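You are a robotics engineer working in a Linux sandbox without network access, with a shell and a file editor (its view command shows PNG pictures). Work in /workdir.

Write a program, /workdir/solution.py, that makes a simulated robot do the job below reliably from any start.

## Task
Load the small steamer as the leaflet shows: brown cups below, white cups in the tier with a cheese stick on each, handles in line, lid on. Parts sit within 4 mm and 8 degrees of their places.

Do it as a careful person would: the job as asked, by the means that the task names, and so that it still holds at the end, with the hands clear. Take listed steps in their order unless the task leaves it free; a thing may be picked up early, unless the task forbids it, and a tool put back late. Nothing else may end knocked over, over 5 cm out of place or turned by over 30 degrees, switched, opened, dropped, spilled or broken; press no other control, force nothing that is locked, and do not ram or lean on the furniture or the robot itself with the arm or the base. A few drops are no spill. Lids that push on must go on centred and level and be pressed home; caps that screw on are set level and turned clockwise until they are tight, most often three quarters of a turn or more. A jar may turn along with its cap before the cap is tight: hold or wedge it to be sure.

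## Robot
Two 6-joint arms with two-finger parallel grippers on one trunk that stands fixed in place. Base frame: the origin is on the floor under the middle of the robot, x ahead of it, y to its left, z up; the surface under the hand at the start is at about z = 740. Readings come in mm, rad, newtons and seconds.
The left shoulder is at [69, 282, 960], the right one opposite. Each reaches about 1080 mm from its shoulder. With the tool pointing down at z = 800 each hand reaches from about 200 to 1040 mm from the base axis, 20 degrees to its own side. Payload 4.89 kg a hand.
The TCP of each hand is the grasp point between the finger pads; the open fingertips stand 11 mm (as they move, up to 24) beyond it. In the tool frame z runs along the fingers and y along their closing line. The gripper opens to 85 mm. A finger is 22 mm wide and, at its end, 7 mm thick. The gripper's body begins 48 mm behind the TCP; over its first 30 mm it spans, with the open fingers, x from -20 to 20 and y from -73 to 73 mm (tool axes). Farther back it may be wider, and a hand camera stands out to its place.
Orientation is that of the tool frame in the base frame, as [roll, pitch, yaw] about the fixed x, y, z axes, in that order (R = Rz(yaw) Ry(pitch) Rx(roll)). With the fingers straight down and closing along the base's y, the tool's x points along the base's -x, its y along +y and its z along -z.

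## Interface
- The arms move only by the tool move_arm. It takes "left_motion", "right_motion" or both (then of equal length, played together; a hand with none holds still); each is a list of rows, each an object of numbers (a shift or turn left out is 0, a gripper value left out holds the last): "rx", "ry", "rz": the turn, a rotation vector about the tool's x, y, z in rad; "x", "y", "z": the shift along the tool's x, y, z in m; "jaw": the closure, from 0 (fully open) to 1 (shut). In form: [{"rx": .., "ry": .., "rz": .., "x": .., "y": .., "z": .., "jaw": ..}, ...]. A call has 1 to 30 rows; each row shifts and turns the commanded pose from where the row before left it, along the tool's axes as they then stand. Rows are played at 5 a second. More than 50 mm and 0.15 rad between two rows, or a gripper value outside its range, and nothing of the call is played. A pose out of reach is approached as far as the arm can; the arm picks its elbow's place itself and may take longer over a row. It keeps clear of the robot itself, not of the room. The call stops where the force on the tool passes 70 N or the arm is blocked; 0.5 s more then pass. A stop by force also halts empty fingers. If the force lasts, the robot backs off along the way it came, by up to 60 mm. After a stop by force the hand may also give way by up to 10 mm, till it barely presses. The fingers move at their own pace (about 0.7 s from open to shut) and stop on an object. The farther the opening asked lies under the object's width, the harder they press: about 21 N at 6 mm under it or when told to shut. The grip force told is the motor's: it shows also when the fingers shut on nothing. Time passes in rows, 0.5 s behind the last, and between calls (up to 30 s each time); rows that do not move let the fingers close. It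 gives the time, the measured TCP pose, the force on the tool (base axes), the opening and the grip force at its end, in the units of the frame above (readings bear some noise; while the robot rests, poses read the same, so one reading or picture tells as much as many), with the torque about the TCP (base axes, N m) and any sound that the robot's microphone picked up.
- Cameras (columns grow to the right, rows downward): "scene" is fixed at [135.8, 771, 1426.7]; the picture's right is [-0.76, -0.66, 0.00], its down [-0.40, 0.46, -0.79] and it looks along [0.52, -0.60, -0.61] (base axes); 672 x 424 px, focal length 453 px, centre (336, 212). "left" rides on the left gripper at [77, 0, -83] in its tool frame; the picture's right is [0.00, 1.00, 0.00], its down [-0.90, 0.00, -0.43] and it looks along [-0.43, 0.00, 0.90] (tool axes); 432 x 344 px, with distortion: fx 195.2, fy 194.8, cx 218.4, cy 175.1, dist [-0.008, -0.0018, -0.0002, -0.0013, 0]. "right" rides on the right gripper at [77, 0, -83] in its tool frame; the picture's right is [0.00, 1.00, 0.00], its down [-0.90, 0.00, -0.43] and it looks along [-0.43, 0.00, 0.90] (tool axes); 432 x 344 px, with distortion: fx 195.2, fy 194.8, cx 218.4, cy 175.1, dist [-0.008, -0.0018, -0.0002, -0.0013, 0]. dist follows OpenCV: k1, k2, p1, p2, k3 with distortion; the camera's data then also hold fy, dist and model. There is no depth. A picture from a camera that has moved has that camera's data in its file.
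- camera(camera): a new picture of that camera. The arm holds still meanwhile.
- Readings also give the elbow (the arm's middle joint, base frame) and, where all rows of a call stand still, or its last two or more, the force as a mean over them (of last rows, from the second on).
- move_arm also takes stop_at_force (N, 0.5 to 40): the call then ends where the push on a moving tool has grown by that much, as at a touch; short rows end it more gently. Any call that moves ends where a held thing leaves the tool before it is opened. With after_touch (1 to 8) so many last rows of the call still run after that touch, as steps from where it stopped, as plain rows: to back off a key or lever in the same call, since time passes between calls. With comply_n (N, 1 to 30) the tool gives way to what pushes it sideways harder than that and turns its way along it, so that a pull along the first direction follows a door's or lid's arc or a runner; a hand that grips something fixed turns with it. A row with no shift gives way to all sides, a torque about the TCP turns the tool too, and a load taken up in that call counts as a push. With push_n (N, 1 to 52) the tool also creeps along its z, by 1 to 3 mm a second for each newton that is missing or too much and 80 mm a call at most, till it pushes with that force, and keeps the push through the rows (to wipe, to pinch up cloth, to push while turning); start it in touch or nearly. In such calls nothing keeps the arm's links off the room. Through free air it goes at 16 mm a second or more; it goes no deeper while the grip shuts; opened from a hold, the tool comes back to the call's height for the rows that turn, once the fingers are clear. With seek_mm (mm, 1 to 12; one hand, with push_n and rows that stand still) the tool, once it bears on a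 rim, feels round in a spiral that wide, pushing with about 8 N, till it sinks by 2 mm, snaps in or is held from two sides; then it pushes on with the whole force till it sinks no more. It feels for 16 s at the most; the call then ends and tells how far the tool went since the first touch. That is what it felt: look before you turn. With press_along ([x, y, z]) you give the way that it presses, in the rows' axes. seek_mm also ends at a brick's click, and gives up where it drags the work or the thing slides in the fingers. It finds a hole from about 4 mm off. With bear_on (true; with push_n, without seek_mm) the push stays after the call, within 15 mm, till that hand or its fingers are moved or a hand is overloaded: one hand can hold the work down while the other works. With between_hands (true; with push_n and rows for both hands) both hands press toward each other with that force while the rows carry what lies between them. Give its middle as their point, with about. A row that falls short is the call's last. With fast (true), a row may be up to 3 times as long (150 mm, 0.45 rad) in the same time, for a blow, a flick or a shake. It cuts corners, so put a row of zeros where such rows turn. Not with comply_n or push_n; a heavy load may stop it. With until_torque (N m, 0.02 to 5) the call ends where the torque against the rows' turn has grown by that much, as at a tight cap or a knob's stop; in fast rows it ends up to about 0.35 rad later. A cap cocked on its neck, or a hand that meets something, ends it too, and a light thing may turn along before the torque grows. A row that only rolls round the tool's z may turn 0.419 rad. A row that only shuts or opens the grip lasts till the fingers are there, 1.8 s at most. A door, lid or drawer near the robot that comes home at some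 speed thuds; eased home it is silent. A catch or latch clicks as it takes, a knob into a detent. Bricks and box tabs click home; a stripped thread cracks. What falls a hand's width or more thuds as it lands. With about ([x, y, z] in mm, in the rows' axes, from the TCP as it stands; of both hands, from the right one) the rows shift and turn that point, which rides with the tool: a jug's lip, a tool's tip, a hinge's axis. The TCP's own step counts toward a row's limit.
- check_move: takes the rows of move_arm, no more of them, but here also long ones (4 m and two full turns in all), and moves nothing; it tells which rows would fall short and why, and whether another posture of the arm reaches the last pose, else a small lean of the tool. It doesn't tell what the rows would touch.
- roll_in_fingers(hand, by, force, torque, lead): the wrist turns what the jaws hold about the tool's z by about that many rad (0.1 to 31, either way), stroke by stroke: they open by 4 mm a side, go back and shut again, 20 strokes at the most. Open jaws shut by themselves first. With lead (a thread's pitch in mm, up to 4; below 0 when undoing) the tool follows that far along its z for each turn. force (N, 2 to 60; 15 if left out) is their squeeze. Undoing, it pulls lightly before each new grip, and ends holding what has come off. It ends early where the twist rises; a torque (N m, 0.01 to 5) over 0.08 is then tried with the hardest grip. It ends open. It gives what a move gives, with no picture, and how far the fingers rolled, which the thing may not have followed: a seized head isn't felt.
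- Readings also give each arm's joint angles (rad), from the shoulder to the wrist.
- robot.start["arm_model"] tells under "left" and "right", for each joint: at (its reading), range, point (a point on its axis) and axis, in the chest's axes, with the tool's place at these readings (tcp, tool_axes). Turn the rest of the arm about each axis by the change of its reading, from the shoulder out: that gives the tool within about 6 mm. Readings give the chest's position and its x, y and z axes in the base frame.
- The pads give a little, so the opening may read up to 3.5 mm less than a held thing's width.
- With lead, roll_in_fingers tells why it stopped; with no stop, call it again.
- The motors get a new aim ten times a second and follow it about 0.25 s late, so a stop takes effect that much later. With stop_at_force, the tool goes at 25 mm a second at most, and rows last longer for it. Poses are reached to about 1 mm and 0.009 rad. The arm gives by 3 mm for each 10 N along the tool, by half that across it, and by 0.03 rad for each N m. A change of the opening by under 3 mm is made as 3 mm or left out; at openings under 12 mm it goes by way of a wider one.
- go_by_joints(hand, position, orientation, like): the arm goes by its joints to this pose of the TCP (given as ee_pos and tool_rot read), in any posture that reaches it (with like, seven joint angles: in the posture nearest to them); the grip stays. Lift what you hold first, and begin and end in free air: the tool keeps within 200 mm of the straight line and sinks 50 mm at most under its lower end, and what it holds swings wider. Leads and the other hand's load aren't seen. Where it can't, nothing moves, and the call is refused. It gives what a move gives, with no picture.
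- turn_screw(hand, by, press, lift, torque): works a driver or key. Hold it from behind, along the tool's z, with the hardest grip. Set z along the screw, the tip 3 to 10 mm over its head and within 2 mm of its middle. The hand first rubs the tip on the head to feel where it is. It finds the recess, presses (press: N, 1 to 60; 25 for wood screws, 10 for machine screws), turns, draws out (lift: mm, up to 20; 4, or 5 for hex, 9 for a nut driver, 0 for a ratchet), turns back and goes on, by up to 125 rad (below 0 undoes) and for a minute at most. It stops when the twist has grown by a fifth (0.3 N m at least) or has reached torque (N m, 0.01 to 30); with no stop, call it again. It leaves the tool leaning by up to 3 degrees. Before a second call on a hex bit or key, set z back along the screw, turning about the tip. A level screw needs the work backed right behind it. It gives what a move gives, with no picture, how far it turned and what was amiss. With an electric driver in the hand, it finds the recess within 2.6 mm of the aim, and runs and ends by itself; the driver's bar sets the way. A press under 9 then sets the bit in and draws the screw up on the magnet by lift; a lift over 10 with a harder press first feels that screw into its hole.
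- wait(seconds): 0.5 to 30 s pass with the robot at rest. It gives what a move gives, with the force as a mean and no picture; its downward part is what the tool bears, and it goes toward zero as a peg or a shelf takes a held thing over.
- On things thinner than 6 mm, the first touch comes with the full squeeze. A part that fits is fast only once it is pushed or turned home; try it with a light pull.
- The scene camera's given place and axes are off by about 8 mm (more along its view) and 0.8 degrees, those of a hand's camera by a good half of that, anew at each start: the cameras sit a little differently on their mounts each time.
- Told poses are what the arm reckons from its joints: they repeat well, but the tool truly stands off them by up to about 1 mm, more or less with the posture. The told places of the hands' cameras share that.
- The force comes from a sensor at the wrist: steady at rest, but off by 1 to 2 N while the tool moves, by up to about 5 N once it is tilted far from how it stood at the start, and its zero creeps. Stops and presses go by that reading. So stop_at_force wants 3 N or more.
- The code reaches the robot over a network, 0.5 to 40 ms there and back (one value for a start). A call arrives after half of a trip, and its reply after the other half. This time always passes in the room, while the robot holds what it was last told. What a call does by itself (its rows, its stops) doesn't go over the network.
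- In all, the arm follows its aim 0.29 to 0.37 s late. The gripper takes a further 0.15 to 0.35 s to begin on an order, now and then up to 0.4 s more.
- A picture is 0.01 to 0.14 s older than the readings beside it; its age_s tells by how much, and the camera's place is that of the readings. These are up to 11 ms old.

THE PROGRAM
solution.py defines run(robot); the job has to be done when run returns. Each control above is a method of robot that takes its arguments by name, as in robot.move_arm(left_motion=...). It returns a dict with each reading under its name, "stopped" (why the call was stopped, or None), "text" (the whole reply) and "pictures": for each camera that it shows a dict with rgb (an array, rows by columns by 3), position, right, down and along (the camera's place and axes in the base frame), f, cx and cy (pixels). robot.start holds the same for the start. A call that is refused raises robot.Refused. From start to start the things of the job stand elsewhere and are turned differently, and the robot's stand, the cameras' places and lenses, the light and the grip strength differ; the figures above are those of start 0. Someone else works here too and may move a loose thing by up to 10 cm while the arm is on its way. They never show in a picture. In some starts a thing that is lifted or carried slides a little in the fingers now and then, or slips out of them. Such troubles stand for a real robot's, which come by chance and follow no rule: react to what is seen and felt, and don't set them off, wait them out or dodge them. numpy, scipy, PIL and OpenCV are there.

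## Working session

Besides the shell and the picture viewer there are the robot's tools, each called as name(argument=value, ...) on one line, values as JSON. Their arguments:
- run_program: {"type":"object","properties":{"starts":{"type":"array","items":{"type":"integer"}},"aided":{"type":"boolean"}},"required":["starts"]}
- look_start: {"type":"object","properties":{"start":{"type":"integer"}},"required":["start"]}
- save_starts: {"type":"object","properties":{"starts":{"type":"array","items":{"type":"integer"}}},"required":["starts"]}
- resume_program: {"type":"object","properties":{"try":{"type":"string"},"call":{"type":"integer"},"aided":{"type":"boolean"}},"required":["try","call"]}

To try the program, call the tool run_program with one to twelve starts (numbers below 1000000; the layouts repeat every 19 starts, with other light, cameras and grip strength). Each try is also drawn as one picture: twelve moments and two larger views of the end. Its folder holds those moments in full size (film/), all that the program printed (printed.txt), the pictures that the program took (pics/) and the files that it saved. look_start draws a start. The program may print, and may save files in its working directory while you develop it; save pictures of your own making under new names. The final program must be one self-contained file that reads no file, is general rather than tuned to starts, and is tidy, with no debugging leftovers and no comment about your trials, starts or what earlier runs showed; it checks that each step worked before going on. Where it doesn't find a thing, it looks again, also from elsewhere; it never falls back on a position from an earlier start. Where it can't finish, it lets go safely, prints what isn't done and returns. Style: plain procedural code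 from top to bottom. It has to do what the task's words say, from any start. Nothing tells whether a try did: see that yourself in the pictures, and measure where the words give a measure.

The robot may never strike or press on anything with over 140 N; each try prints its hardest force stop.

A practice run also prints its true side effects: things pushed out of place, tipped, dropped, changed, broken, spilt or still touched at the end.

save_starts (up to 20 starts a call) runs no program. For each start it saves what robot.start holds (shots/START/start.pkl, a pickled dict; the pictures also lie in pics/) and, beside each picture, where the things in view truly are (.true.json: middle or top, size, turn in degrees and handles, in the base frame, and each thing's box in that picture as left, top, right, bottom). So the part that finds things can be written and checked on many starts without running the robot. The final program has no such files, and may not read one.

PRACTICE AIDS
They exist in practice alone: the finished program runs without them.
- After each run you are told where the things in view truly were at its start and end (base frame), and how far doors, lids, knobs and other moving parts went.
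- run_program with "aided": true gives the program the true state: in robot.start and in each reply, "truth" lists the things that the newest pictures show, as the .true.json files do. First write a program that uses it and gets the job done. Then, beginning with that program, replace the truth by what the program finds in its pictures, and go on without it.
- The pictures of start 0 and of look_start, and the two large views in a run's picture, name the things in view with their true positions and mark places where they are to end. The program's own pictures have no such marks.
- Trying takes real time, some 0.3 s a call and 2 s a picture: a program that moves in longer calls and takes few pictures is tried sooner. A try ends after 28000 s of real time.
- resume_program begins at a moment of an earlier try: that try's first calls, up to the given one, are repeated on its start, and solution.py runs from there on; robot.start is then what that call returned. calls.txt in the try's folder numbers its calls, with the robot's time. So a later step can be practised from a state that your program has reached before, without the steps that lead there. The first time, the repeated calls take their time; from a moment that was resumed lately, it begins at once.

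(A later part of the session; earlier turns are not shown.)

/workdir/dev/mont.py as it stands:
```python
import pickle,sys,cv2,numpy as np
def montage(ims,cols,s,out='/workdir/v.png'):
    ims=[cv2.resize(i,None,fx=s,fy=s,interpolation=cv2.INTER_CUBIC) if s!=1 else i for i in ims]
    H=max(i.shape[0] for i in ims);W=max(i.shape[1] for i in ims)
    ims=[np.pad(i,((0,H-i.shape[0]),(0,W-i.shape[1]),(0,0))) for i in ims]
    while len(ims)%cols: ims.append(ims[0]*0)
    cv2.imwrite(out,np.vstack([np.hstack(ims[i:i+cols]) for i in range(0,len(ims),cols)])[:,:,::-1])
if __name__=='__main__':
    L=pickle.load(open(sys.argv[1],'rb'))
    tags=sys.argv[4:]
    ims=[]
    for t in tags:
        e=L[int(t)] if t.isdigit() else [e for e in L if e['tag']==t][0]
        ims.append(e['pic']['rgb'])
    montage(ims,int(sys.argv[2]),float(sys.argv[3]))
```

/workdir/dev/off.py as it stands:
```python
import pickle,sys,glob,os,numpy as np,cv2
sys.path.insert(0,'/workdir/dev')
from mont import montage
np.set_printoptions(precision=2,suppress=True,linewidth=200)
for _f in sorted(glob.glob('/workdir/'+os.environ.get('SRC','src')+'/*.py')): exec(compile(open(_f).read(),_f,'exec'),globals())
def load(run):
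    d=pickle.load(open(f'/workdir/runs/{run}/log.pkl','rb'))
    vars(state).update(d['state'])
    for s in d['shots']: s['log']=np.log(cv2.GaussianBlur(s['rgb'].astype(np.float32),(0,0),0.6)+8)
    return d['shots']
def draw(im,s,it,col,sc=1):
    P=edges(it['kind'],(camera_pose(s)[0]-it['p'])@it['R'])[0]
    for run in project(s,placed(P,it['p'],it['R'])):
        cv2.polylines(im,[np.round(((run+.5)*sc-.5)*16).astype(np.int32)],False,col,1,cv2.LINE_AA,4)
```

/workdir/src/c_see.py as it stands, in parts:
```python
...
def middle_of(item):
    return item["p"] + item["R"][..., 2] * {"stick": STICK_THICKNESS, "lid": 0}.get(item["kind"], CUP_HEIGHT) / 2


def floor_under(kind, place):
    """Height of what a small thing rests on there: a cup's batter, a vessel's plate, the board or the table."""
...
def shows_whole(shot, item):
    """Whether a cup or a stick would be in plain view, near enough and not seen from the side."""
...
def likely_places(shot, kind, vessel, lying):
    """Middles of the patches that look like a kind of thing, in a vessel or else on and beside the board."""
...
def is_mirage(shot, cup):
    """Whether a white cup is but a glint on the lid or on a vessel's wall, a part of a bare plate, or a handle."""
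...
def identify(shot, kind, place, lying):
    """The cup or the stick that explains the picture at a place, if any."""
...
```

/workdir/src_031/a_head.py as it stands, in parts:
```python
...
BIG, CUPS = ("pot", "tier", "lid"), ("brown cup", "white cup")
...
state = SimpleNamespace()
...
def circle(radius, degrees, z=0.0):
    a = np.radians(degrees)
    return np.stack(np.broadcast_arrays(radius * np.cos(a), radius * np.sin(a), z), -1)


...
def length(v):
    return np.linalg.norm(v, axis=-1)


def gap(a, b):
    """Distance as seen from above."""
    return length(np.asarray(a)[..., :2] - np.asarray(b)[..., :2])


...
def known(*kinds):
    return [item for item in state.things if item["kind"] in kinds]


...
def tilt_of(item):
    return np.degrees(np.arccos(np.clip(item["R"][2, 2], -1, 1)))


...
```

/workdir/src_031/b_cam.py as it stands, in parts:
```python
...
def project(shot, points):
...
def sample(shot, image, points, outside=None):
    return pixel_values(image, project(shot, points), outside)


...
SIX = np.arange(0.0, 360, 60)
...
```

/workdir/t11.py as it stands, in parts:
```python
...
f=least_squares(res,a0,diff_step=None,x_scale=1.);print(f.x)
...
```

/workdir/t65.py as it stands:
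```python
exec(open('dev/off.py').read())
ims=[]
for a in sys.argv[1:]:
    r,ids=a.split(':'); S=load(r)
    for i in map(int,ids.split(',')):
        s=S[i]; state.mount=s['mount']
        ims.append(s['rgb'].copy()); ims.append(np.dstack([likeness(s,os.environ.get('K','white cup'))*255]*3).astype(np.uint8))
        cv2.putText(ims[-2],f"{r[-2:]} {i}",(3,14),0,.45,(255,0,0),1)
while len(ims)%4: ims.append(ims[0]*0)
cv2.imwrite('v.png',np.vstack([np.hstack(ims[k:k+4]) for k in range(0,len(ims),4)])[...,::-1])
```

```bash
cd /workdir && grep -v "meas True\|insp" runs/033_start0/trace.txt | cut -c1-165 | awk 'NR<=60'; echo ......; grep -n "tier" runs/033_start0/trace.txt | grep -v "insp" | cut -c1-170 | head -30
```

```text
[ 42 s17 110] STOCK [1, 1, 1, 6, 6, 6] 36.0
[ 42 s17 110] PICK left brown cup [515.5 506.7 752. ] handicap 0.12 tilt 35 w 48.6
[ 46 s18 127]   item [0.2 0.2 0. ] brown cup [515.7 506.9 752. ] [0.94, 0.77] err[ 0.7 -0.1  0. ] tilt 0/0 
[ 49 s18 135]   jaw 41.1 -> 49.5 20.5 N z 788.5 F [1.2, -0.1, 1.3]
[ 55 s18 143]   STOP row 2 (left hand): the force on the tool cha [596.8, 239.5, 782.1] [0.2, 1.4, -3.5] 49.1
[ 56 s18 149]   jaw 66.6 -> 67.1 0.0 N z 782.1 F [0.4, 1.6, -3.7]
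[ 57 s18 150] STAGED brown cup [631.7 239.3 770.3]
[ 58 s19 150]   item [0. 0. 0.] brown cup [631.7 239.3 770.3] 0 err[-0.1  4.3 -0.4] tilt 81/78 
[ 58 s19 150] PICK right brown cup [631.7 239.3 770.3] handicap 1.54 tilt 80 w 48.6
[ 63 s20 163]   item [ 0.  -3.5  0. ] brown cup [631.7 235.8 770.3] [0.85, 0.81] err[-0.1  0.3 -0.4] tilt 81/78 
[ 66 s20 172]   jaw 41.1 -> 48.8 20.5 N z 788.8 F [-0.1, -0.2, 0.1]
[ 74 s20 190]   jaw 54.6 -> 55.0 0.1 N z 785.8 F [1.1, 0.6, 0.8]
[ 75 s20 192] STAGED brown cup [607.2  71.4 770.3]
[ 75 s20 192] PICK right white cup [ 553.9 -127.   752. ] handicap 0.12 tilt 35 w 48.6
[ 79 s21 196]   item [-0.3 -0.7  0. ] white cup [ 553.6 -127.7  752. ] [0.54, 1.0] err[-0.4  0.3  0. ] tilt 0/0 
[ 82 s21 204]   jaw 41.1 -> 49.5 20.0 N z 788.8 F [-0.7, 0.7, 1.6]
[ 89 s21 218]   jaw 66.6 -> 66.3 0.1 N z 779.9 F [1.2, 0.5, -0.4]
[ 90 s21 220] STAGED white cup [631.7 239.3 770.3]
[ 91 s22 220]   item [0. 0. 0.] white cup [631.7 239.3 770.3] 0 err[-1.1  0.3 -0.4] tilt 81/79 
[ 91 s22 220] PICK right white cup [631.7 239.3 770.3] handicap 0.64 tilt 80 w 48.6
[ 93 s23 224]   item [-1.3 -0.6  0. ] white cup [630.5 238.7 770.3] [0.55, 1.0] err[-2.4  0.1 -0.4] tilt 81/79 
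[ 96 s23 234]   jaw 41.1 -> 48.4 20.2 N z 782.8 F [0.1, 0.4, 0.2]
[102 s23 245]   STOP row 2 (right hand): the force on the tool ch [691.5, -114.3, 782.8] [0.1, -0.1, 0.2] 48.4
[103 s23 251]   jaw 66.6 -> 67.1 0.1 N z 782.8 F [-0.1, 0.2, 0.1]
[104 s23 253] STAGED white cup [ 664.7 -101.5  770.3]
[111 s26 266]   + NEW stick [612.3  73.8 752. ] [0.71, 0.98] err[ -5.7 -73.2   0.5] yaw+23 tilt 0/0
[111 s26 266]   + NEW brown cup [607.2  71.4 770.3] [0.82, 0.6] err[-1.4  0.7 -0.4] tilt 81/78
[113 s27 274]   - GONE stick [612.4  73.8 752. ] [0.71, 0.98] err[ -5.6 -73.2   0.5] yaw+23 tilt 0/0
[113 s27 274]   + NEW white cup [ 661.7 -103.6  770.3] [0.51, 0.85] err[-1.6 -0.2 -0.4] tilt 81/79
[113 s27 274] FOUND [1, 1, 1, 6, 6, 6]
[113 s27 274] PICK left brown cup [549.6 323.  752. ] handicap 0.0 tilt 0 w 48.6
[118 s28 291]   item [1. 0. 0.] brown cup [550.6 323.  752. ] [0.83, 0.88] err[-0.4 -0.   0. ] tilt 0/0 
[121 s28 300]   jaw 41.1 -> 48.0 20.6 N z 790.1 F [0.8, 0.6, 0.1]
[125 s29 305]   load [-0. -0.  0.] [0. 0. 0.] brown cup [828.  107.5 903.1] [0.82, 0.85] err[-1.1 -0.6  0.1] tilt 0/0
[129 s29 313]   jaw 54.6 -> 54.2 0.2 N z 860.2 F [0.3, 0.1, -0.1]
[132 s30 316]   item [2.2 0.3 0.4] brown cup [830.2 107.8 821.4] [0.88, 0.88] err[ 1.2 -0.2 -0.6] tilt 0/0 GOAL d[2.3 0.6 0. ] yaw-0.0
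[132 s30 316] PICK left brown cup [531.3 421.8 752. ] handicap 0.0 tilt 0 w 48.6
[135 s31 320]   item [-1.   0.1  0. ] brown cup [530.3 421.9 752. ] [0.84, 0.88] err[-0.7 -0.1  0. ] tilt 0/0 
[138 s31 329]   jaw 41.1 -> 48.8 20.3 N z 789.9 F [0.6, -0.3, -0.3]
[142 s32 336]   load [ 0. -0.  0.] [0. 0. 0.] brown cup [826.6  45.8 902.5] [0.86, 0.87] err[-0.5 -0.1 -0.5] tilt 0/0
[146 s32 344]   jaw 54.6 -> 55.0 0.0 N z 860.2 F [0.5, 0.3, 0.0]
[149 s33 346]   item [ 0.4 -0.7 -0.2] brown cup [828.3  46.8 821.2] [0.92, 0.81] err[-0.7 -0.2 -0.8] tilt 0/0 GOAL d[ 0.5 -0.6  0. ] yaw+0.0
[149 s33 346] PICK left brown cup [628.1 482.7 752. ] handicap 0.0 tilt 0 w 48.6
[152 s34 351]   item [0.4 0.8 0. ] brown cup [628.5 483.5 752. ] [0.87, 0.84] err[-0.5 80.5  0. ] tilt 0/0 
[155 s34 359]   jaw 41.1 -> 49.1 20.7 N z 790.4 F [0.5, 0.3, -0.2]
[156 s34 359]   STOP row 5 (left hand): the held thing left the t [628.0, 483.3, 870.1] [-0.4, 0.2, -0.3] 38.2
[157 s34 361] TROUBLE the brown cup has slipped out
[157 s34 361] RECOVER
[167 s37 394]   - GONE white cup [ 661.7 -103.6  770.3] [0.51, 0.85] err[-1.6 -0.2 -0.4] tilt 81/79
[170 s38 401]   + NEW brown cup [649.  502.1 770.3] [0.88, 0.74] err[ 32.6 106.9   5.6] tilt 81/0
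[175 s40 415]   + NEW white cup [ 663.2 -101.6  770.3] [0.56, 1.0] err[-0.7  0.5 -0.4] tilt 81/79
[175 s40 415] PICK left brown cup [630.1 322.5 752. ] handicap 0.0 tilt 0 w 48.6
[179 s41 427]   item [-1.5 -0.2  0. ] brown cup [628.6 322.3 752. ] [0.83, 0.88] err[-0.4 -0.7  0. ] tilt 0/0 
[182 s41 434]   jaw 41.1 -> 48.0 20.1 N z 789.6 F [0.6, 0.8, -0.3]
[186 s42 440]   load [-0. -0.  0.] [0. 0. 0.] brown cup [775.7 137.9 902. ] [0.81, 0.86] err[-0.4  0.8  0. ] tilt 0/0
[190 s42 449]   jaw 54.6 -> 54.2 0.0 N z 859.7 F [0.1, 0.1, -0.4]
[193 s43 453]   item [ 1.1 -0.8  0.5] brown cup [776.9 136.6 822. ] [0.91, 0.75] err[-0.1 -0.4  0. ] tilt 0/0 GOAL d[ 1.2 -1.2  0. ] yaw-0.0
[193 s43 453] PICK left brown cup [629.2 402.4 752. ] handicap 0.0 tilt 0 w 48.6
[196 s44 458]   item [-0.8  0.9  0. ] brown cup [628.5 403.3 752. ] [0.84, 0.84] err[-0.5  0.3  0. ] tilt 0/0 
[199 s44 467]   jaw 41.1 -> 49.5 20.4 N z 790.4 F [0.1, 0.1, -0.3]
......
93:[249 s52 577] PICK left tier [779.  392.7 755.7] handicap 0.0 tilt 0 w 4.0
95:[252 s53 604]   item [ 0.5 -0.6  0.4] tier [779.5 392.1 756.1] 0 err[ 0.5 -0.9  0.5] yaw-0 tilt 0/0 
97:[260 s54 615]   load [ 1.5 -0.   2.2] [-0.8 -0.3  0.8] tier [621.7 338.5 798.8] [37, 46, 37] err[ 0.8 -0.9 -0.8] yaw-0 tilt 1/1
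100:[267 s55 626]   item [-0.7 -0.   0. ] tier [621.7 340.8 755.6] 0 err[ 0.7 -0.2  0. ] yaw-1 tilt 0/0 
120:[292 s60 689] PICK left tier [621.7 340.8 755.6] handicap 0.0 tilt 0 w 4.0
122:[295 s61 695]   item [ 0.  -0.1  0.3] tier [621.8 340.7 755.9] 0 err[ 0.8 -0.3  0.3] yaw-1 tilt 0/0 
125:[300 s61 702] TROUBLE the tier has slipped out
133:[311 s65 732] PICK right tier [620.6 339.4 755.6] handicap 0.0 tilt 0 w 4.0
135:[315 s66 743]   item [-0.6  1.6 -0.1] tier [620.  341.  755.5] 0 err[-1.   1.  -0.1] yaw+0 tilt 0/0 
138:[320 s66 752] TROUBLE the tier has slipped out
148:[347 s73 851] PICK right tier [619.3 339.4 755.6] handicap 0.0 tilt 0 w 4.0
150:[351 s74 865]   item [ 0.2  0.  -0.3] tier [619.5 339.4 755.3] 0 err[-0.5  0.4 -0.3] yaw+0 tilt 0/0 
152:[358 s75 875]   load [-2.2 -0.2  1. ] [ 0.8 -0.5  1.8] tier [777.   76.7 915.5] [25, 46, 25] err[-0.8  0.9 -0.1] yaw-1 tilt 0/1
157:[368 s76 895] DONE tier
158:[368 s76 895]       tier [776.8  76.3 870.6] 0 err[-0.1 -0.7  0. ] yaw-0 tilt 0/0 GOAL d[ 1.1 -1.6 -0.1] yaw-2.3
```

```bash
cd /workdir && for r in 9 10 3; do echo == $r; grep -v "meas True\|insp" runs/033_start$r/trace.txt | cut -c1-165 | tail -19; done
```

```text
== 9
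[ 42 s17 104] STOCK [1, 1, 1, 6, 6, 6] 34.5
[ 42 s17 104] PICK left brown cup [702.3 483.5 752. ] handicap 0.09 tilt 30 w 48.6
[ 46 s18 124]   item [-1.9 -0.   0. ] brown cup [700.3 483.5 752. ] [0.88, 0.8] err[-0.7  0.5 -0. ] tilt 0/0 
[ 49 s18 132]   jaw 41.1 -> 49.3 33.0 N z 788.7 F [1.3, 0.6, 0.1]
[ 55 s18 141]   STOP row 2 (left hand): the force on the tool cha [697.2, -61.1, 781.3] [-0.2, 0.2, 1.7] 49.3
[ 56 s18 146]   jaw 66.6 -> 67.3 0.1 N z 781.3 F [-0.4, 0.3, 1.2]
[ 57 s18 148] STAGED brown cup [732.9 -60.8 770.3]
[ 58 s19 148]   item [0. 0. 0.] brown cup [732.9 -60.8 770.3] 0 err[ 1.1  4.2 -0.4] tilt 81/78 
[ 58 s19 148] PICK right white cup [ 683.1 -344.9  752. ] handicap 0.09 tilt 30 w 48.6
[ 63 s20 161]   item [-0.1  1.7  0. ] white cup [ 683.  -343.2  752. ] [0.65, 1.0] err[ 0.  -0.2 -0. ] tilt 0/0 
[ 66 s20 169]   jaw 41.1 -> 49.6 33.4 N z 788.4 F [-1.7, -0.5, 0.5]
[ 72 s20 178]   STOP row 2 (right hand): the force on the tool ch [684.5, 131.3, 781.5] [1.8, -1.4, -1.2] 49.6
[ 73 s20 183]   jaw 66.6 -> 67.3 0.0 N z 781.5 F [1.6, -1.7, -1.5]
[ 74 s20 185] STAGED white cup [720.9 131.2 770.3]
[ 75 s21 185]   item [0. 0. 0.] white cup [720.9 131.2 770.3] 0 err[ 1.1  0.2 -0.4] tilt 81/76 
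[ 75 s21 185] PICK right white cup [720.9 131.2 770.3] handicap 0.64 tilt 80 w 48.6
[ 77 s22 190]   + NEW stick [750.7  84.5 752. ] [0.65, 0.95] err[-10.3 -87.5   0.5] yaw-58 tilt 0/0
[ 77 s22 190]   item [-25.2  -0.1 -18.3] white cup [695.8 131.1 752. ] [0.25, 0.88] err[-9.2  0.1 -6. ] tilt 0/76 
[ 77 s22 190] TROUBLE the white cup cannot be gripped as planned
== 10
[ 42 s17 104] STOCK [1, 1, 1, 6, 6, 6] 36.0
[ 42 s17 104] PICK left brown cup [693.9 291.7 752. ] handicap 0.09 tilt 30 w 48.6
[ 46 s18 123]   item [-0.4  0.3  0. ] brown cup [693.5 292.1 752. ] [0.87, 0.64] err[ 0.5  0.1 -0. ] tilt 0/0 
[ 49 s18 132]   jaw 41.1 -> 49.8 35.3 N z 789.3 F [0.0, -1.9, 2.0]
[ 55 s18 140]   STOP row 2 (left hand): the force on the tool cha [686.4, 47.6, 781.8] [1.5, -0.8, 1.2] 49.8
[ 56 s18 145]   jaw 66.6 -> 67.3 0.2 N z 781.8 F [1.3, -0.8, 0.3]
[ 57 s18 147] STAGED brown cup [722.3  46.9 770.3]
[ 58 s19 147]   item [0. 0. 0.] brown cup [722.3  46.9 770.3] 0 err[-0.5  2.9 -0.4] tilt 81/78 
[ 58 s19 147] STAGE impossible brown cup
[ 58 s19 147] PICK left brown cup [722.3  46.9 770.3] handicap 1.34 tilt 80 w 48.6
[ 60 s20 158]   item [ 0.8 -2.   0. ] brown cup [723.1  44.9 770.3] [0.88, 0.8] err[ 0.3  0.3 -0.4] tilt 81/78 
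[ 63 s20 168]   jaw 41.1 -> 47.9 24.6 N z 787.3 F [-0.6, -0.5, -0.4]
[ 64 s20 169] TROUBLE the left hand has no way to [781.  39. 866.]
[ 68 s21 174]   load [-0. -0. -0.] [0. 0. 0.] brown cup [722.7 251.  849.6] [0.69, 0.81] err[-0.1 -1.  -0. ] tilt 81/79
[ 71 s21 180]   LOWER 1 calls; over enough 5.3 step 1.0
[ 72 s21 181]   jaw 54.6 -> 54.3 0.0 N z 789.8 F [1.6, 0.3, 1.8]
[ 75 s22 184]   item [-0.5 20.7  0. ] brown cup [721.8 271.6 770.3] [0.81, 0.72] err[ 0.  -1.2 -0.4] tilt 81/78 
== 3
[ 60 s19 154] STAGE impossible brown cup
[ 60 s19 154] STAGE impossible brown cup
[ 60 s19 154] STAGE impossible brown cup
[ 60 s19 154] STAGE impossible brown cup
[ 60 s19 154] STAGE impossible brown cup
[ 60 s19 154] STAGE impossible brown cup
[ 60 s19 154] STAGE impossible brown cup
[ 60 s19 154] STAGE impossible brown cup
[ 60 s19 154] STAGE impossible brown cup
[ 60 s19 154] PICK right white cup [ 554.2 -218.5  752. ] handicap 0.09 tilt 30 w 48.6
[ 64 s20 169]   item [-0.2 -0.3  0. ] white cup [ 554.  -218.8  752. ] [0.49, 1.0] err[0.  0.2 0. ] tilt 0/0 
[ 67 s20 177]   jaw 41.1 -> 48.2 36.0 N z 789.3 F [1.8, -2.2, 0.1]
[ 73 s20 185]   STOP row 2 (right hand): the force on the tool ch [537.6, 127.0, 781.9] [1.3, 2.0, 0.5] 48.2
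[ 74 s20 191]   jaw 66.6 -> 67.3 0.1 N z 781.9 F [1.3, 2.1, 0.0]
[ 75 s20 192] STAGED white cup [572.3 127.2 770.3]
[ 76 s21 192]   item [0. 0. 0.] white cup [572.3 127.2 770.3] 0 err[-0.5  3.2 -0.4] tilt 81/78 
[ 76 s21 192] PICK right white cup [572.3 127.2 770.3] handicap 0.57 tilt 65 w 48.6
[ 78 s22 198]   item [-26.6  -2.7 -18.3] white cup [545.7 124.5 752. ] [0.37, 0.92] err[-12.3   0.5  -6. ] tilt 0/78 
[ 78 s22 198] TROUBLE the white cup cannot be gripped as planned
```

```bash
cd /workdir && sed -n '88,250p' runs/033_start0/trace.txt | grep -v "meas True\|insp" | cut -c1-160 | head -120
```

```text
[245 s51 573]   LOWER 2 calls; over enough -0.3 step 1.0
[246 s51 575]   jaw 54.6 -> 55.0 0.0 N z 859.8 F [1.3, -0.2, 1.6]
[249 s52 577]   item [ 1.8 -1.2  0.6] brown cup [725.4 106.5 822.1] [0.96, 0.71] err[ 0.4 -0.5  0.1] tilt 0/0 GOAL d[ 1.4 -1.2  0. ] yaw+0.0
[249 s52 577] PICK left tier [779.  392.7 755.7] handicap 0.0 tilt 0 w 4.0
[252 s53 604]   item [ 0.5 -0.6  0.4] tier [779.5 392.1 756.1] 0 err[ 0.5 -0.9  0.5] yaw-0 tilt 0/0 
[255 s53 610]   jaw 0.0 -> 4.3 18.4 N z 810.9 F [1.2, 1.2, -0.5]
[260 s54 615]   load [ 1.5 -0.   2.2] [-0.8 -0.3  0.8] tier [621.7 338.5 798.8] [37, 46, 37] err[ 0.8 -0.9 -0.8] yaw-0 tilt 1/1
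[264 s54 623]   jaw 20.0 -> 19.9 0.1 N z 811.2 F [0.8, 0.7, -0.4]
[267 s55 626]   item [-0.7 -0.   0. ] tier [621.7 340.8 755.6] 0 err[ 0.7 -0.2  0. ] yaw-1 tilt 0/0 
[267 s55 626] PICK left brown cup [650.4 501.7 770.3] handicap 0.4 tilt 25 w 48.6
[271 s56 632]   item [-1.3 -0.3  0. ] brown cup [649.2 501.4 770.3] [0.8, 0.78] err[-115.4  372.4  -64.4] tilt 81/0 
[274 s56 640]   jaw 41.1 -> 49.1 20.0 N z 776.9 F [1.9, 0.0, 1.6]
[279 s57 650]   load [0. 0. 0.] [ 0. -0. -0.] brown cup [724.6  46.8 901.9] [0.85, 0.93] err[-51.4  28.8  79.9] tilt 0/0
[283 s57 659]   jaw 54.6 -> 55.4 0.0 N z 864.1 F [0.7, 0.0, 1.0]
[286 s58 661]   meas False [0. 0. 0.] err[-0.3 -0.6  0.2] yaw+0 tilt 0/0 [5, 10, 5]
[286 s58 661]   item [1.  0.5 0. ] brown cup [724.8  47.9 821.3] [0.87, 0.75] err[ -0.2 -59.1  -0.7] tilt 0/0 GOAL d[1.  0.5 0. ] yaw-0.0
[289 s59 675] DONE brown cup
[289 s59 675]       brown cup [828.  108.2 821.4] [0.92, 0.86] err[-1.   0.2 -0.6] tilt 0/0 GOAL d[ 1.  -0.2  0. ] yaw-0.0
[289 s59 675]       brown cup [827.5  47.5 821.4] [0.92, 0.82] err[-1.5  0.5 -0.6] tilt 0/0 GOAL d[ 0.7 -0.8  0. ] yaw+0.0
[289 s59 675]       brown cup [776.5 136.9 821.4] [0.94, 0.82] err[-0.5 -0.1 -0.6] tilt 0/0 GOAL d[ 1.4 -1.6  0. ] yaw-0.0
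[289 s59 675]       brown cup [774.8  18.  821.4] [0.86, 0.57] err[-1.2  0.  -0.6] tilt 0/0 GOAL d[-0.  -0.4  0. ] yaw+0.0
[289 s59 675]       brown cup [724.7 108.2 821.4] [0.89, 0.83] err[-0.3  1.2 -0.6] tilt 0/0 GOAL d[ 1.6 -0.4  0. ] yaw+0.0
[289 s59 675]       brown cup [723.9  49.1 821.4] [0.87, 0.75] err[ -1.1 -57.9  -0.6] tilt 0/0 GOAL d[1.  0.5 0. ] yaw-0.0
[292 s60 689] PICK left tier [621.7 340.8 755.6] handicap 0.0 tilt 0 w 4.0
[295 s61 695]   item [ 0.  -0.1  0.3] tier [621.8 340.7 755.9] 0 err[ 0.8 -0.3  0.3] yaw-1 tilt 0/0 
[298 s61 700]   jaw 0.0 -> 4.3 18.6 N z 812.2 F [1.3, 1.0, -0.2]
[299 s61 700]   STOP row 4 (left hand): the held thing left the t [526.2, 393.0, 856.2] [0.5, 0.6, -0.4] 0.0
[300 s61 702] TROUBLE the tier has slipped out
[300 s61 702] RECOVER
[311 s65 732] PICK right tier [620.6 339.4 755.6] handicap 0.0 tilt 0 w 4.0
[315 s66 743]   item [-0.6  1.6 -0.1] tier [620.  341.  755.5] 0 err[-1.   1.  -0.1] yaw+0 tilt 0/0 
[318 s66 749]   jaw 0.0 -> 4.3 18.4 N z 810.9 F [0.6, -0.6, 0.3]
[319 s66 749]   STOP row 4 (right hand): the held thing left the  [581.1, 240.2, 855.7] [0.2, 0.1, 0.4] 0.0
[320 s66 752] TROUBLE the tier has slipped out
[320 s66 752] RECOVER
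[326 s68 770]   - GONE white cup [ 662.5 -103.1  770.3] [0.76, 0.96] err[-0.8  0.4 -0.4] tilt 81/79
[345 s72 845]   + NEW white cup [ 662.5 -104.1  770.3] [0.75, 0.81] err[-0.7 -0.6 -0.4] tilt 81/79
[347 s73 851] PICK right tier [619.3 339.4 755.6] handicap 0.0 tilt 0 w 4.0
[351 s74 865]   item [ 0.2  0.  -0.3] tier [619.5 339.4 755.3] 0 err[-0.5  0.4 -0.3] yaw+0 tilt 0/0 
[354 s74 870]   jaw 0.0 -> 4.3 18.2 N z 810.2 F [-0.3, 0.0, 0.5]
[358 s75 875]   load [-2.2 -0.2  1. ] [ 0.8 -0.5  1.8] tier [777.   76.7 915.5] [25, 46, 25] err[-0.8  0.9 -0.1] yaw-1 tilt 0/1
[362 s75 883]   LOWER 2 calls; over enough 0.6 step 1.0
[363 s75 884]   jaw 20.0 -> 19.9 0.0 N z 927.7 F [-0.3, -0.1, 0.2]
[368 s76 895] DONE tier
[368 s76 895]       tier [776.8  76.3 870.6] 0 err[-0.1 -0.7  0. ] yaw-0 tilt 0/0 GOAL d[ 1.1 -1.6 -0.1] yaw-2.3
[368 s76 895] PICK left white cup [ 515.6 -241.8  752. ] handicap 0.0 tilt 0 w 48.6
[371 s77 899]   item [-0.  -0.9  0. ] white cup [ 515.6 -242.7  752. ] [0.59, 1.0] err[-0.4 -0.7  0. ] tilt 0/0 
[374 s77 907]   jaw 41.1 -> 49.1 20.3 N z 790.4 F [0.5, 0.7, 2.4]
[378 s78 914]   load [-0.  0. -0.] [0. 0. 0.] white cup [830.2 103.7 957.2] [0.53, 0.53] err[ 0.2 -0.4  0.2] tilt 0/0
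[382 s78 922]   jaw 54.6 -> 55.4 0.0 N z 909.4 F [0.3, 0.6, 0.0]
[385 s79 925]   item [-0.6 -0.  -0.2] white cup [829.6 104.3 870.2] [0.56, 1.0] err[-0.4  0.3 -0.8] tilt 0/0 GOAL d[-0.5 -0.   0. ] yaw-0.0
[385 s79 925] PICK left white cup [ 625.2 -107.5  752. ] handicap 0.0 tilt 5 w 48.6
[388 s80 929]   item [0. 0. 0.] white cup [ 625.2 -107.5  752. ] [0.44, 1.0] err[-1.8 -0.5  0. ] tilt 0/0 
[391 s80 937]   jaw 41.1 -> 48.8 20.0 N z 790.1 F [0.6, 0.6, -0.5]
[395 s81 943]   load [ 0. -0.  0.] [-0.  0.  0.] white cup [828.5  43.3 955.9] [0.6, 0.62] err[-1.6  1.4  0.9] tilt 0/1
[399 s81 951]   jaw 54.6 -> 55.0 0.1 N z 909.3 F [0.5, 0.4, -0.7]
[402 s82 953]   item [ 1.3 -1.2  0.2] white cup [828.6  43.  870.5] [0.62, 1.0] err[ 0.6 -0.  -0.5] tilt 0/0 GOAL d[ 1.  -1.5  0. ] yaw+0.0
[402 s82 953] PICK left white cup [ 629.  -247.5  752. ] handicap 0.02 tilt 15 w 48.6
[405 s83 958]   item [-0.3  0.4  0. ] white cup [ 628.7 -247.1  752. ] [0.59, 0.99] err[106.7  83.9   0. ] tilt 0/0 
[408 s83 967]   jaw 41.1 -> 48.0 20.2 N z 789.4 F [-0.4, 0.5, -0.7]
[412 s84 974]   load [ 0. -0.  0.] [ 0.  0. -0.] white cup [779.4 134.6 956.5] [0.63, 0.66] err[-50.7  30.6  85.5] tilt 0/0
[416 s84 982]   jaw 54.6 -> 54.2 0.0 N z 908.5 F [0.5, 0.8, 0.9]
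[419 s85 984]   item [-0.1  1.  -0.7] white cup [779.2 137.5 870.6] [0.58, 1.0] err[-50.8  33.5  -0.4] tilt 0/0 GOAL d[0.  0.9 0. ] yaw-0.0
[419 s85 984] PICK left white cup [ 521.6 -331.6  752. ] handicap 0.0 tilt 5 w 48.6
[422 s86 991]   item [-0.3  0.4  0. ] white cup [ 521.3 -331.2  752. ] [0.6, 1.0] err[-0.7 -0.2  0. ] tilt 0/0 
[425 s86 999]   jaw 41.1 -> 49.5 20.6 N z 790.7 F [-0.2, -0.7, 2.2]
[429 s87 1005]   load [-0. -0. -0.] [0. 0. 0.] white cup [775.1  16.3 954.8] [0.55, 0.59] err[0.1 0.3 0.8] tilt 0/0
[433 s87 1013]   jaw 54.6 -> 54.2 0.0 N z 909.6 F [0.1, 0.4, -0.2]
[436 s88 1016]   item [-0.2  0.4  0.1] white cup [774.6  17.1 870.7] [0.65, 1.0] err[ 0.6  0.1 -0.3] tilt 0/0 GOAL d[0.1 1.  0. ] yaw-0.0
[436 s88 1016] PICK right white cup [ 628.9 -327.4  752. ] handicap 0.0 tilt 0 w 48.6
[440 s89 1025]   item [-0.3  1.2  0. ] white cup [ 628.6 -326.2  752. ] [0.51, 1.0] err[ -48.4 -217.2   -6. ] tilt 0/79 
[443 s89 1033]   jaw 41.1 -> 48.0 20.7 N z 790.4 F [0.2, 0.3, 0.7]
[447 s90 1039]   load [ 0. -0.  0.] [0. 0. 0.] white cup [725.8 108.  955.9] [0.62, 0.66] err[-48.2  91.1  84.9] tilt 0/0
[451 s90 1047]   jaw 54.6 -> 54.2 0.1 N z 909.3 F [0.2, -0.4, 0.2]
[454 s91 1050]   item [ 0.6 -0.3  0.2] white cup [726.1 109.1 870.7] [0.53, 0.99] err[-47.9  92.1  -0.3] tilt 0/0 GOAL d[ 0.7 -0.3  0. ] yaw+0.0
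[454 s91 1050] PICK right white cup [ 662.8 -102.4  770.3] handicap 0.64 tilt 80 w 48.6
[457 s92 1068]   - GONE white cup [ 662.8 -102.4  770.3] [0.59, 0.85] err[-0.6  0.7 -0.4] tilt 81/79
[457 s92 1068] TROUBLE the white cup is not where it was
[457 s92 1068] RECOVER
[484 s104 1139]   + NEW white cup [ 662.4 -102.2  770.3] [0.57, 1.0] err[-1.   1.  -0.4] tilt 81/79
[484 s104 1139] PICK left white cup [ 662.4 -102.2  770.3] handicap 0.79 tilt 80 w 48.6
[489 s105 1166]   - GONE white cup [ 662.4 -102.2  770.3] [0.57, 1.0] err[-1.   1.  -0.4] tilt 81/79
[489 s105 1166] TROUBLE the white cup is not where it was
[489 s105 1166] RECOVER
[498 s109 1194]   + NEW white cup [ 663.1 -103.   770.3] [0.5, 0.98] err[-0.4 -0.2 -0.4] tilt 81/79
[498 s109 1194] PICK right white cup [ 663.1 -103.   770.3] handicap 1.04 tilt 80 w 48.6
[503 s110 1219]   item [-0.4  0.9  0. ] white cup [ 662.7 -102.1  770.3] [0.56, 1.0] err[-0.7  1.  -0.4] tilt 81/79 
[506 s110 1226]   jaw 41.1 -> 49.1 20.5 N z 783.7 F [-0.1, 0.2, 3.0]
[507 s110 1226]   STOP row 6 (right hand): the held thing left the  [689.2, -115.1, 866.9] [0.1, 0.0, 0.0] 40.6
[508 s110 1229] TROUBLE the white cup has slipped out
[508 s110 1229] RECOVER
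[511 s111 1232]   + NEW white cup [ 696.3 -113.7  770.3] [0.69, 1.0] err[ 1.1  1.  -0.4] tilt 81/78
[513 s112 1239] PICK left white cup [ 696.3 -113.7  770.3] handicap 0.4 tilt 25 w 48.6
[518 s113 1256]   - GONE white cup [ 696.3 -113.7  770.3] [0.69, 1.0] err[ 1.1  1.  -0.4] tilt 81/78
[518 s113 1256] TROUBLE the white cup is not where it was
[518 s113 1256] RECOVER
[521 s114 1260]   + NEW white cup [ 696.2 -114.9  770.3] [0.6, 1.0] err[ 1.  -0.1 -0.4] tilt 81/78
[523 s115 1264] PICK left white cup [ 696.2 -114.9  770.3] handicap 0.67 tilt 35 w 48.6
[526 s116 1275]   item [0. 0. 0.] white cup [ 696.2 -114.9  770.3] [0.6, 1.0] err[ 1.  -0.1 -0.4] tilt 81/78 
[529 s116 1283]   jaw 41.1 -> 48.4 20.7 N z 778.1 F [0.3, 1.0, -3.6]
[533 s117 1289]   load [-0.4 -0.3 -2.1] [ 0.2 -0.7 -0. ] white cup [724.9  50.6 956.8] [0.57, 0.7] err[0.6 0.4 0.8] tilt 1/3
[533 s117 1289]   meas False [0. 0. 0.] err[ 0.2 -0.2  0.1] yaw-0 tilt 0/0 [5, 5, 5]
[537 s117 1297]   LOWER 2 calls; over enough 0.1 step 1.0
[538 s117 1299]   jaw 54.6 -> 54.2 0.0 N z 914.6 F [1.6, -0.6, 1.0]
[541 s118 1301]   item [0.4 0.5 1. ] white cup [724.4  49.5 871.7] [0.53, 1.0] err[ 0.4 -0.5  0.7] tilt 0/0 GOAL d[0.6 1.1 0. ] yaw-0.0
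[544 s119 1313] DONE white cup
[544 s119 1313]       white cup [829.5 104.5 871. ] [0.5, 1.0] err[-0.5  0.5 -0. ] tilt 0/0 GOAL d[ 0.4 -0.4  0. ] yaw-0.0
[544 s119 1313]       white cup [827.4  43.6 871. ] [0.46, 1.0] err[-0.6  0.6 -0. ] tilt 0/0 GOAL d[ 0.7 -1.3  0. ] yaw+0.0
```

```bash
cd /workdir && export OMP_NUM_THREADS=1 OPENBLAS_NUM_THREADS=1 && rm -f v.png; python3 t65.py 033_start9:21,22 033_start3:21,22 033_start0:22,23
```

```text
(no output)
```

View /workdir/v.png

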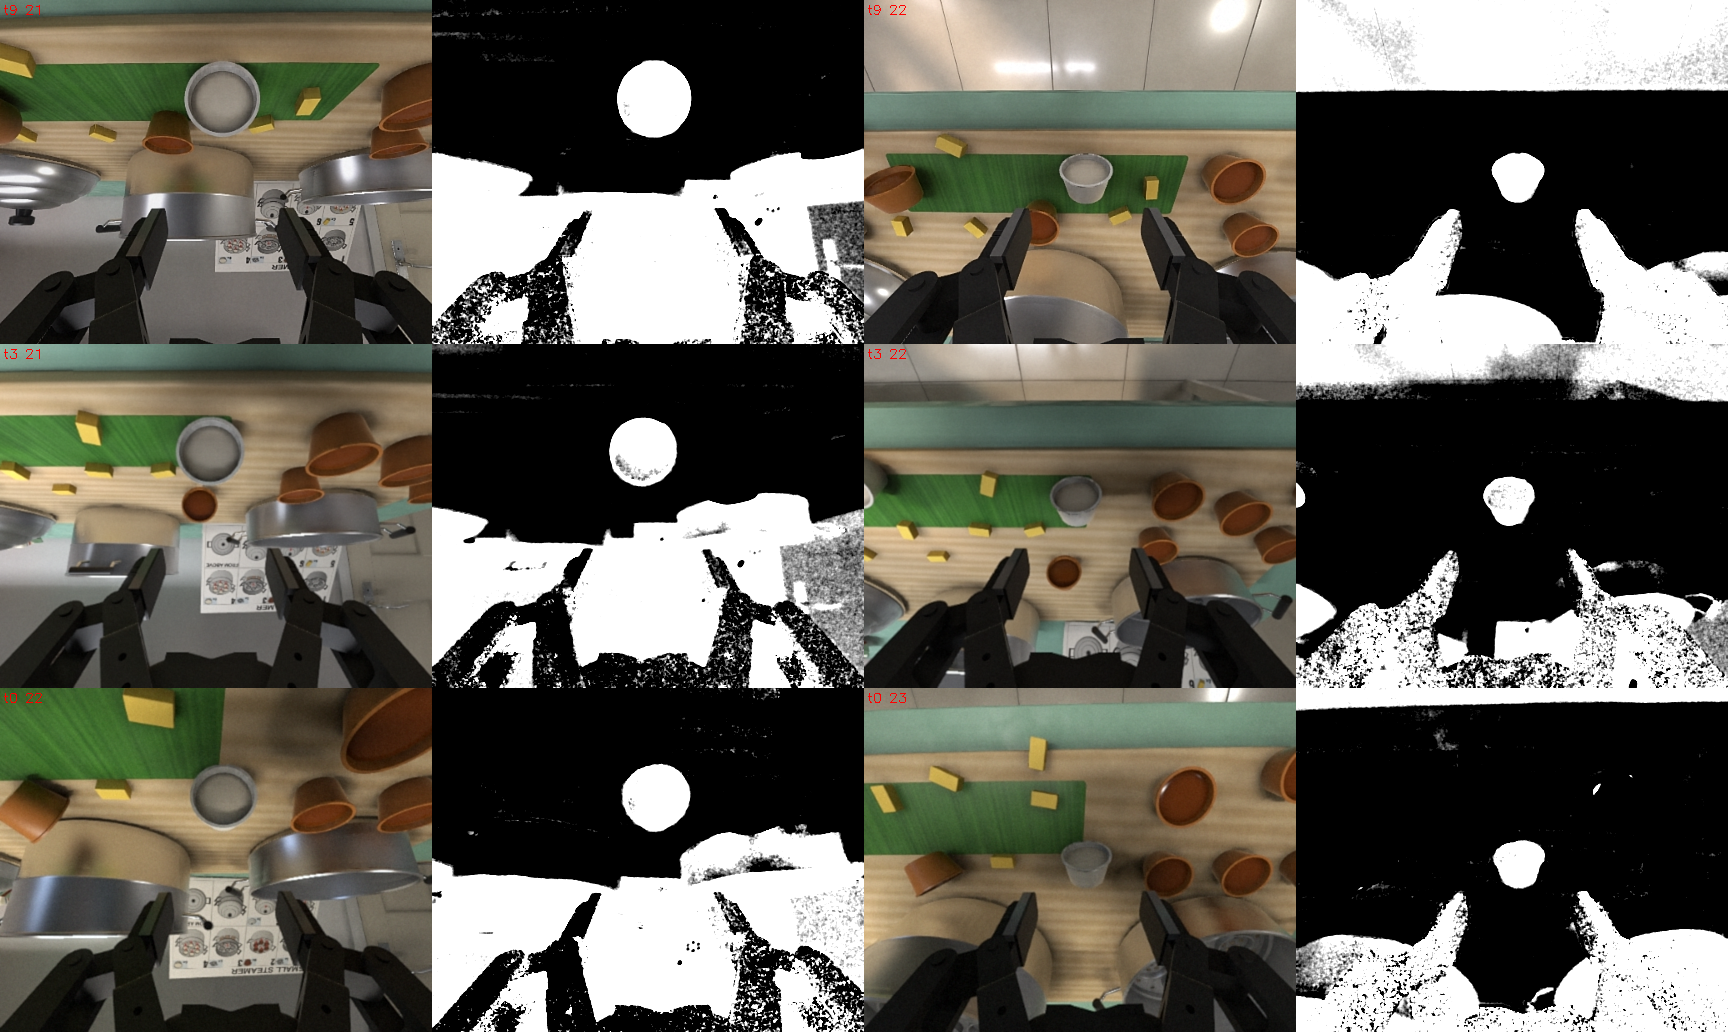

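```bash
cd /workdir && export OMP_NUM_THREADS=1 OPENBLAS_NUM_THREADS=1 && cat > t68.py <<'E'
exec(open('dev/off.py').read())
ims=[]
for a in sys.argv[1:]:
    r,ids=a.split(':'); S=load(r)
    for i in map(int,ids.split(',')):
        s=S[i]; state.mount=s['mount']; state.things=s['things']; state.done=s['done']; state.held=None
        cups=[c for c in known('white cup') if tilt_of(c)>45] or [c for c in S[i+1]['things'] if c['kind']=='white cup' and tilt_of(c)>45]
        for c in cups:
            place=np.append(middle_of(c)[:2],floor_under('white cup',middle_of(c))+21)
            res=identify(s,'white cup',place,True)
            light=s['log'].mean(-1)
            print(r,i,'lying',bool(res),[(np.round(f['dbg'],2).tolist(),round(float(length(middle_of(f)-middle_of(c))),1),is_mirage(s,f),round(float(sample(s,light,middle_of(f)+circle(10,SIX[None])).mean()-np.median(light)),2)) for f in state.fits])
            for pl in likely_places(s,'white cup',None,False):
                if gap(pl,place)<40:
                    res=identify(s,'white cup',pl,False); print('     upright',bool(res),[np.round(f['dbg'],2).tolist() for f in state.fits])
            u,v=project(s,middle_of(c)).astype(int)
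            im=cv2.copyMakeBorder(s['rgb'],60,60,60,60,0)[v:v+120,u:u+120]
            ims.append(cv2.resize(im,(240,240)))
while len(ims)%6: ims.append(ims[0]*0)
cv2.imwrite('v.png',np.vstack([np.hstack(ims[k:k+6]) for k in range(0,len(ims),6)])[...,::-1])
E
rm -f v.png; python3 t68.py 033_start0:37,68,92,105,113,110,116 033_start9:22 033_start3:22 031_start44:50 032_start63:53 031_start59:63,86 022_start23:53,56 032_start58:129
```

```text
033_start0 37 lying False [([0.71, 0.44], 1.6, False, -0.06)]
033_start0 68 lying False [([0.74, 0.54], 0.4, np.True_, -0.29)]
033_start0 92 lying False [([0.67, 0.41], 1.4, False, -0.14)]
033_start0 105 lying False [([0.59, 0.37], 0.9, False, -0.21)]
033_start0 113 lying False [([0.38, 1.0], 2.5, False, 0.41)]
033_start0 110 lying True [([0.56, 1.0], 1.2, False, 0.27)]
033_start0 116 lying True [([0.62, 0.93], 1.8, False, 0.32)]
033_start9 22 lying True [([0.63, 1.0], 1.6, False, 0.16)]
     upright True [[0.25, 0.88]]
033_start3 22 lying True [([0.63, 0.96], 5.3, False, -0.12)]
     upright True [[0.37, 0.92]]
031_start44 50 lying False [([0.56, 0.71], 1.6, False, -0.03)]
032_start63 53 lying False [([0.73, 0.76], 0.9, False, 0.07)]
031_start59 63 lying False [([0.82, 1.0], 0.2, np.True_, -0.71)]
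031_start59 86 lying False [([0.65, 0.82], 0.2, np.True_, -0.45)]
022_start23 53 lying False [([0.47, 0.66], 6.9, np.True_, -0.69)]
022_start23 56 lying False [([0.48, 0.66], 7.8, np.True_, -0.63)]
032_start58 129 lying False [([0.64, 0.82], 21.1, np.True_, -0.34)]
```

View /workdir/v.png

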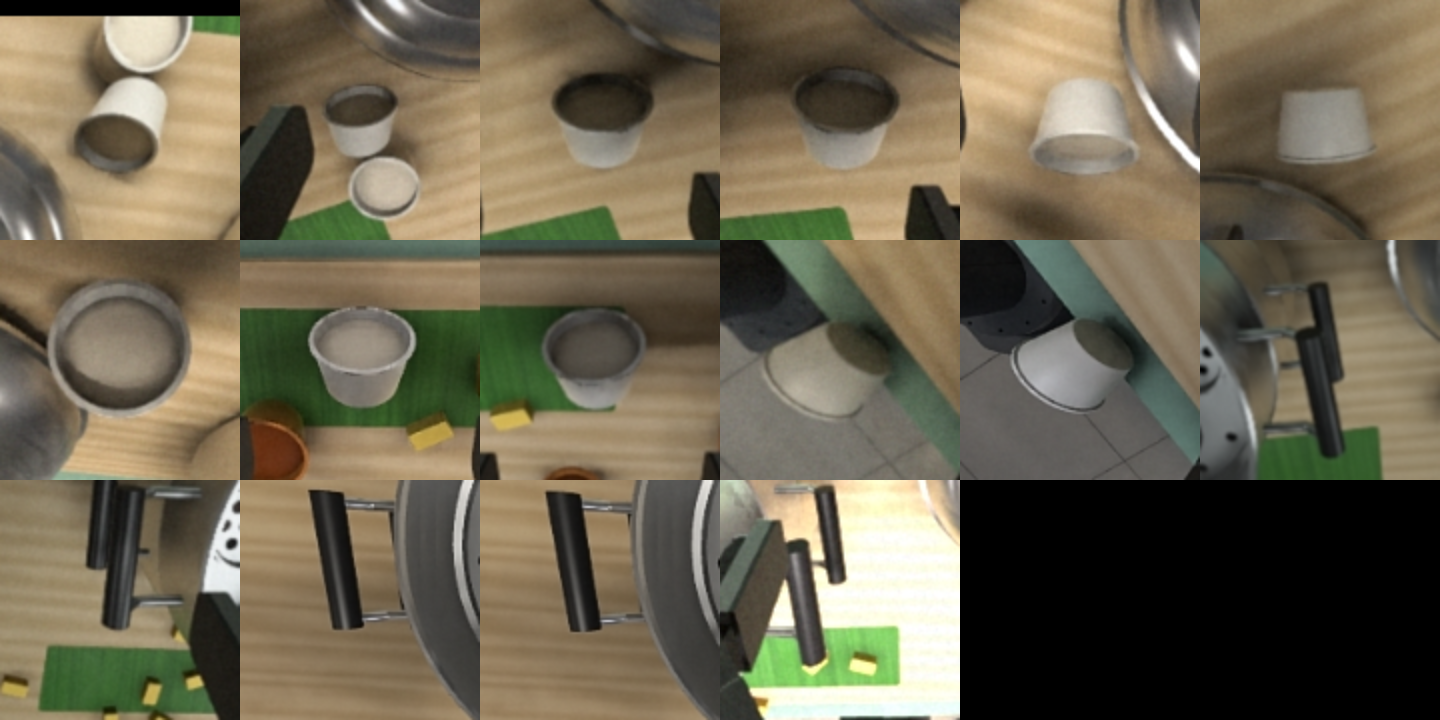

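```bash
cd /workdir && export OMP_NUM_THREADS=1 OPENBLAS_NUM_THREADS=1 && cat > t69.py <<'E'
exec(open('dev/off.py').read())
import time
t0=time.time()
runs=[os.path.basename(d) for p in sys.argv[1:] for d in sorted(glob.glob(f'runs/{p}*')) if os.path.exists(d+'/log.pkl')]
for r in runs:
    if r=='031_start58': continue
    S=load(r)
    if not hasattr(state,'wood'): continue
    for i,s in enumerate(S[:70]):
        if i<14 or not s['truth'] or s['held'] or 'white cup' in s['done']: continue
        T=[t for t in s['truth'] if t['name'].startswith('white batter') and t['centre'][2]<790]
        if not T: continue
        state.mount=s['mount']; state.things=[t for t in (s['things'] if i>17 else S[18]['things']) if t['kind'] in BIG]; state.done=s['done']; state.held=None
        for pl in likely_places(s,'white cup',None,False):
            t=min(T,key=lambda t:gap(t['centre'],pl))
            if gap(t['centre'],pl)>35: continue
            up=identify(s,'white cup',pl,False)
            if not up or not shows_whole(s,up) or (up['strength']>0.4 and t['tilt']<45): continue
            near=[p for p in likely_places(s,'white cup',None,True) if gap(p,pl)<30] or [pl-9*Z]
            identify(s,'white cup',near[0],True)
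            f=max(state.fits,key=lambda f:f['dbg'][0]) if state.fits else None
            print('LYING' if t['tilt']>45 else 'up',r,i,round(up['strength'],2),f and np.round(f['dbg'],2).tolist(),flush=True)
E
(timeout 500 python3 t69.py 033 032 028 022_start25 022_start27 > o1.txt 2>&1 &) ; timeout 500 python3 t69.py 030 031_start44 031_start59 > o2.txt 2>&1; sleep 5; cat o1.txt o2.txt | grep -c up; cat o1.txt o2.txt | grep -v "^up"; cat o1.txt o2.txt | grep "^up" | tr -d '[],' | awk '{printf "%.2f %s\n", $5-$4, $0}' | sort -rn | head -12
```

```text
52
LYING 033_start3 22 0.37 [0.63, 0.96]
LYING 033_start9 22 0.25 [0.63, 1.0]
0.32 up 030_start50 47 0.35 0.67 0.95
0.27 up 033_start58 17 0.21 0.48 1.0
0.27 up 032_start58 17 0.22 0.49 1.0
0.24 up 032_start64 32 0.38 0.62 0.89
0.21 up 033_start64 32 0.4 0.61 0.89
0.20 up 033_start58 20 0.31 0.51 0.92
0.20 up 030_start41 16 0.33 0.53 1.0
0.19 up 032_start58 17 0.23 0.42 1.0
0.18 up 033_start58 47 0.37 0.55 0.93
0.18 up 032_start58 20 0.33 0.51 0.92
0.17 up 032_start58 17 0.38 0.55 0.98
0.17 up 030_start50 46 0.37 0.54 0.9
```

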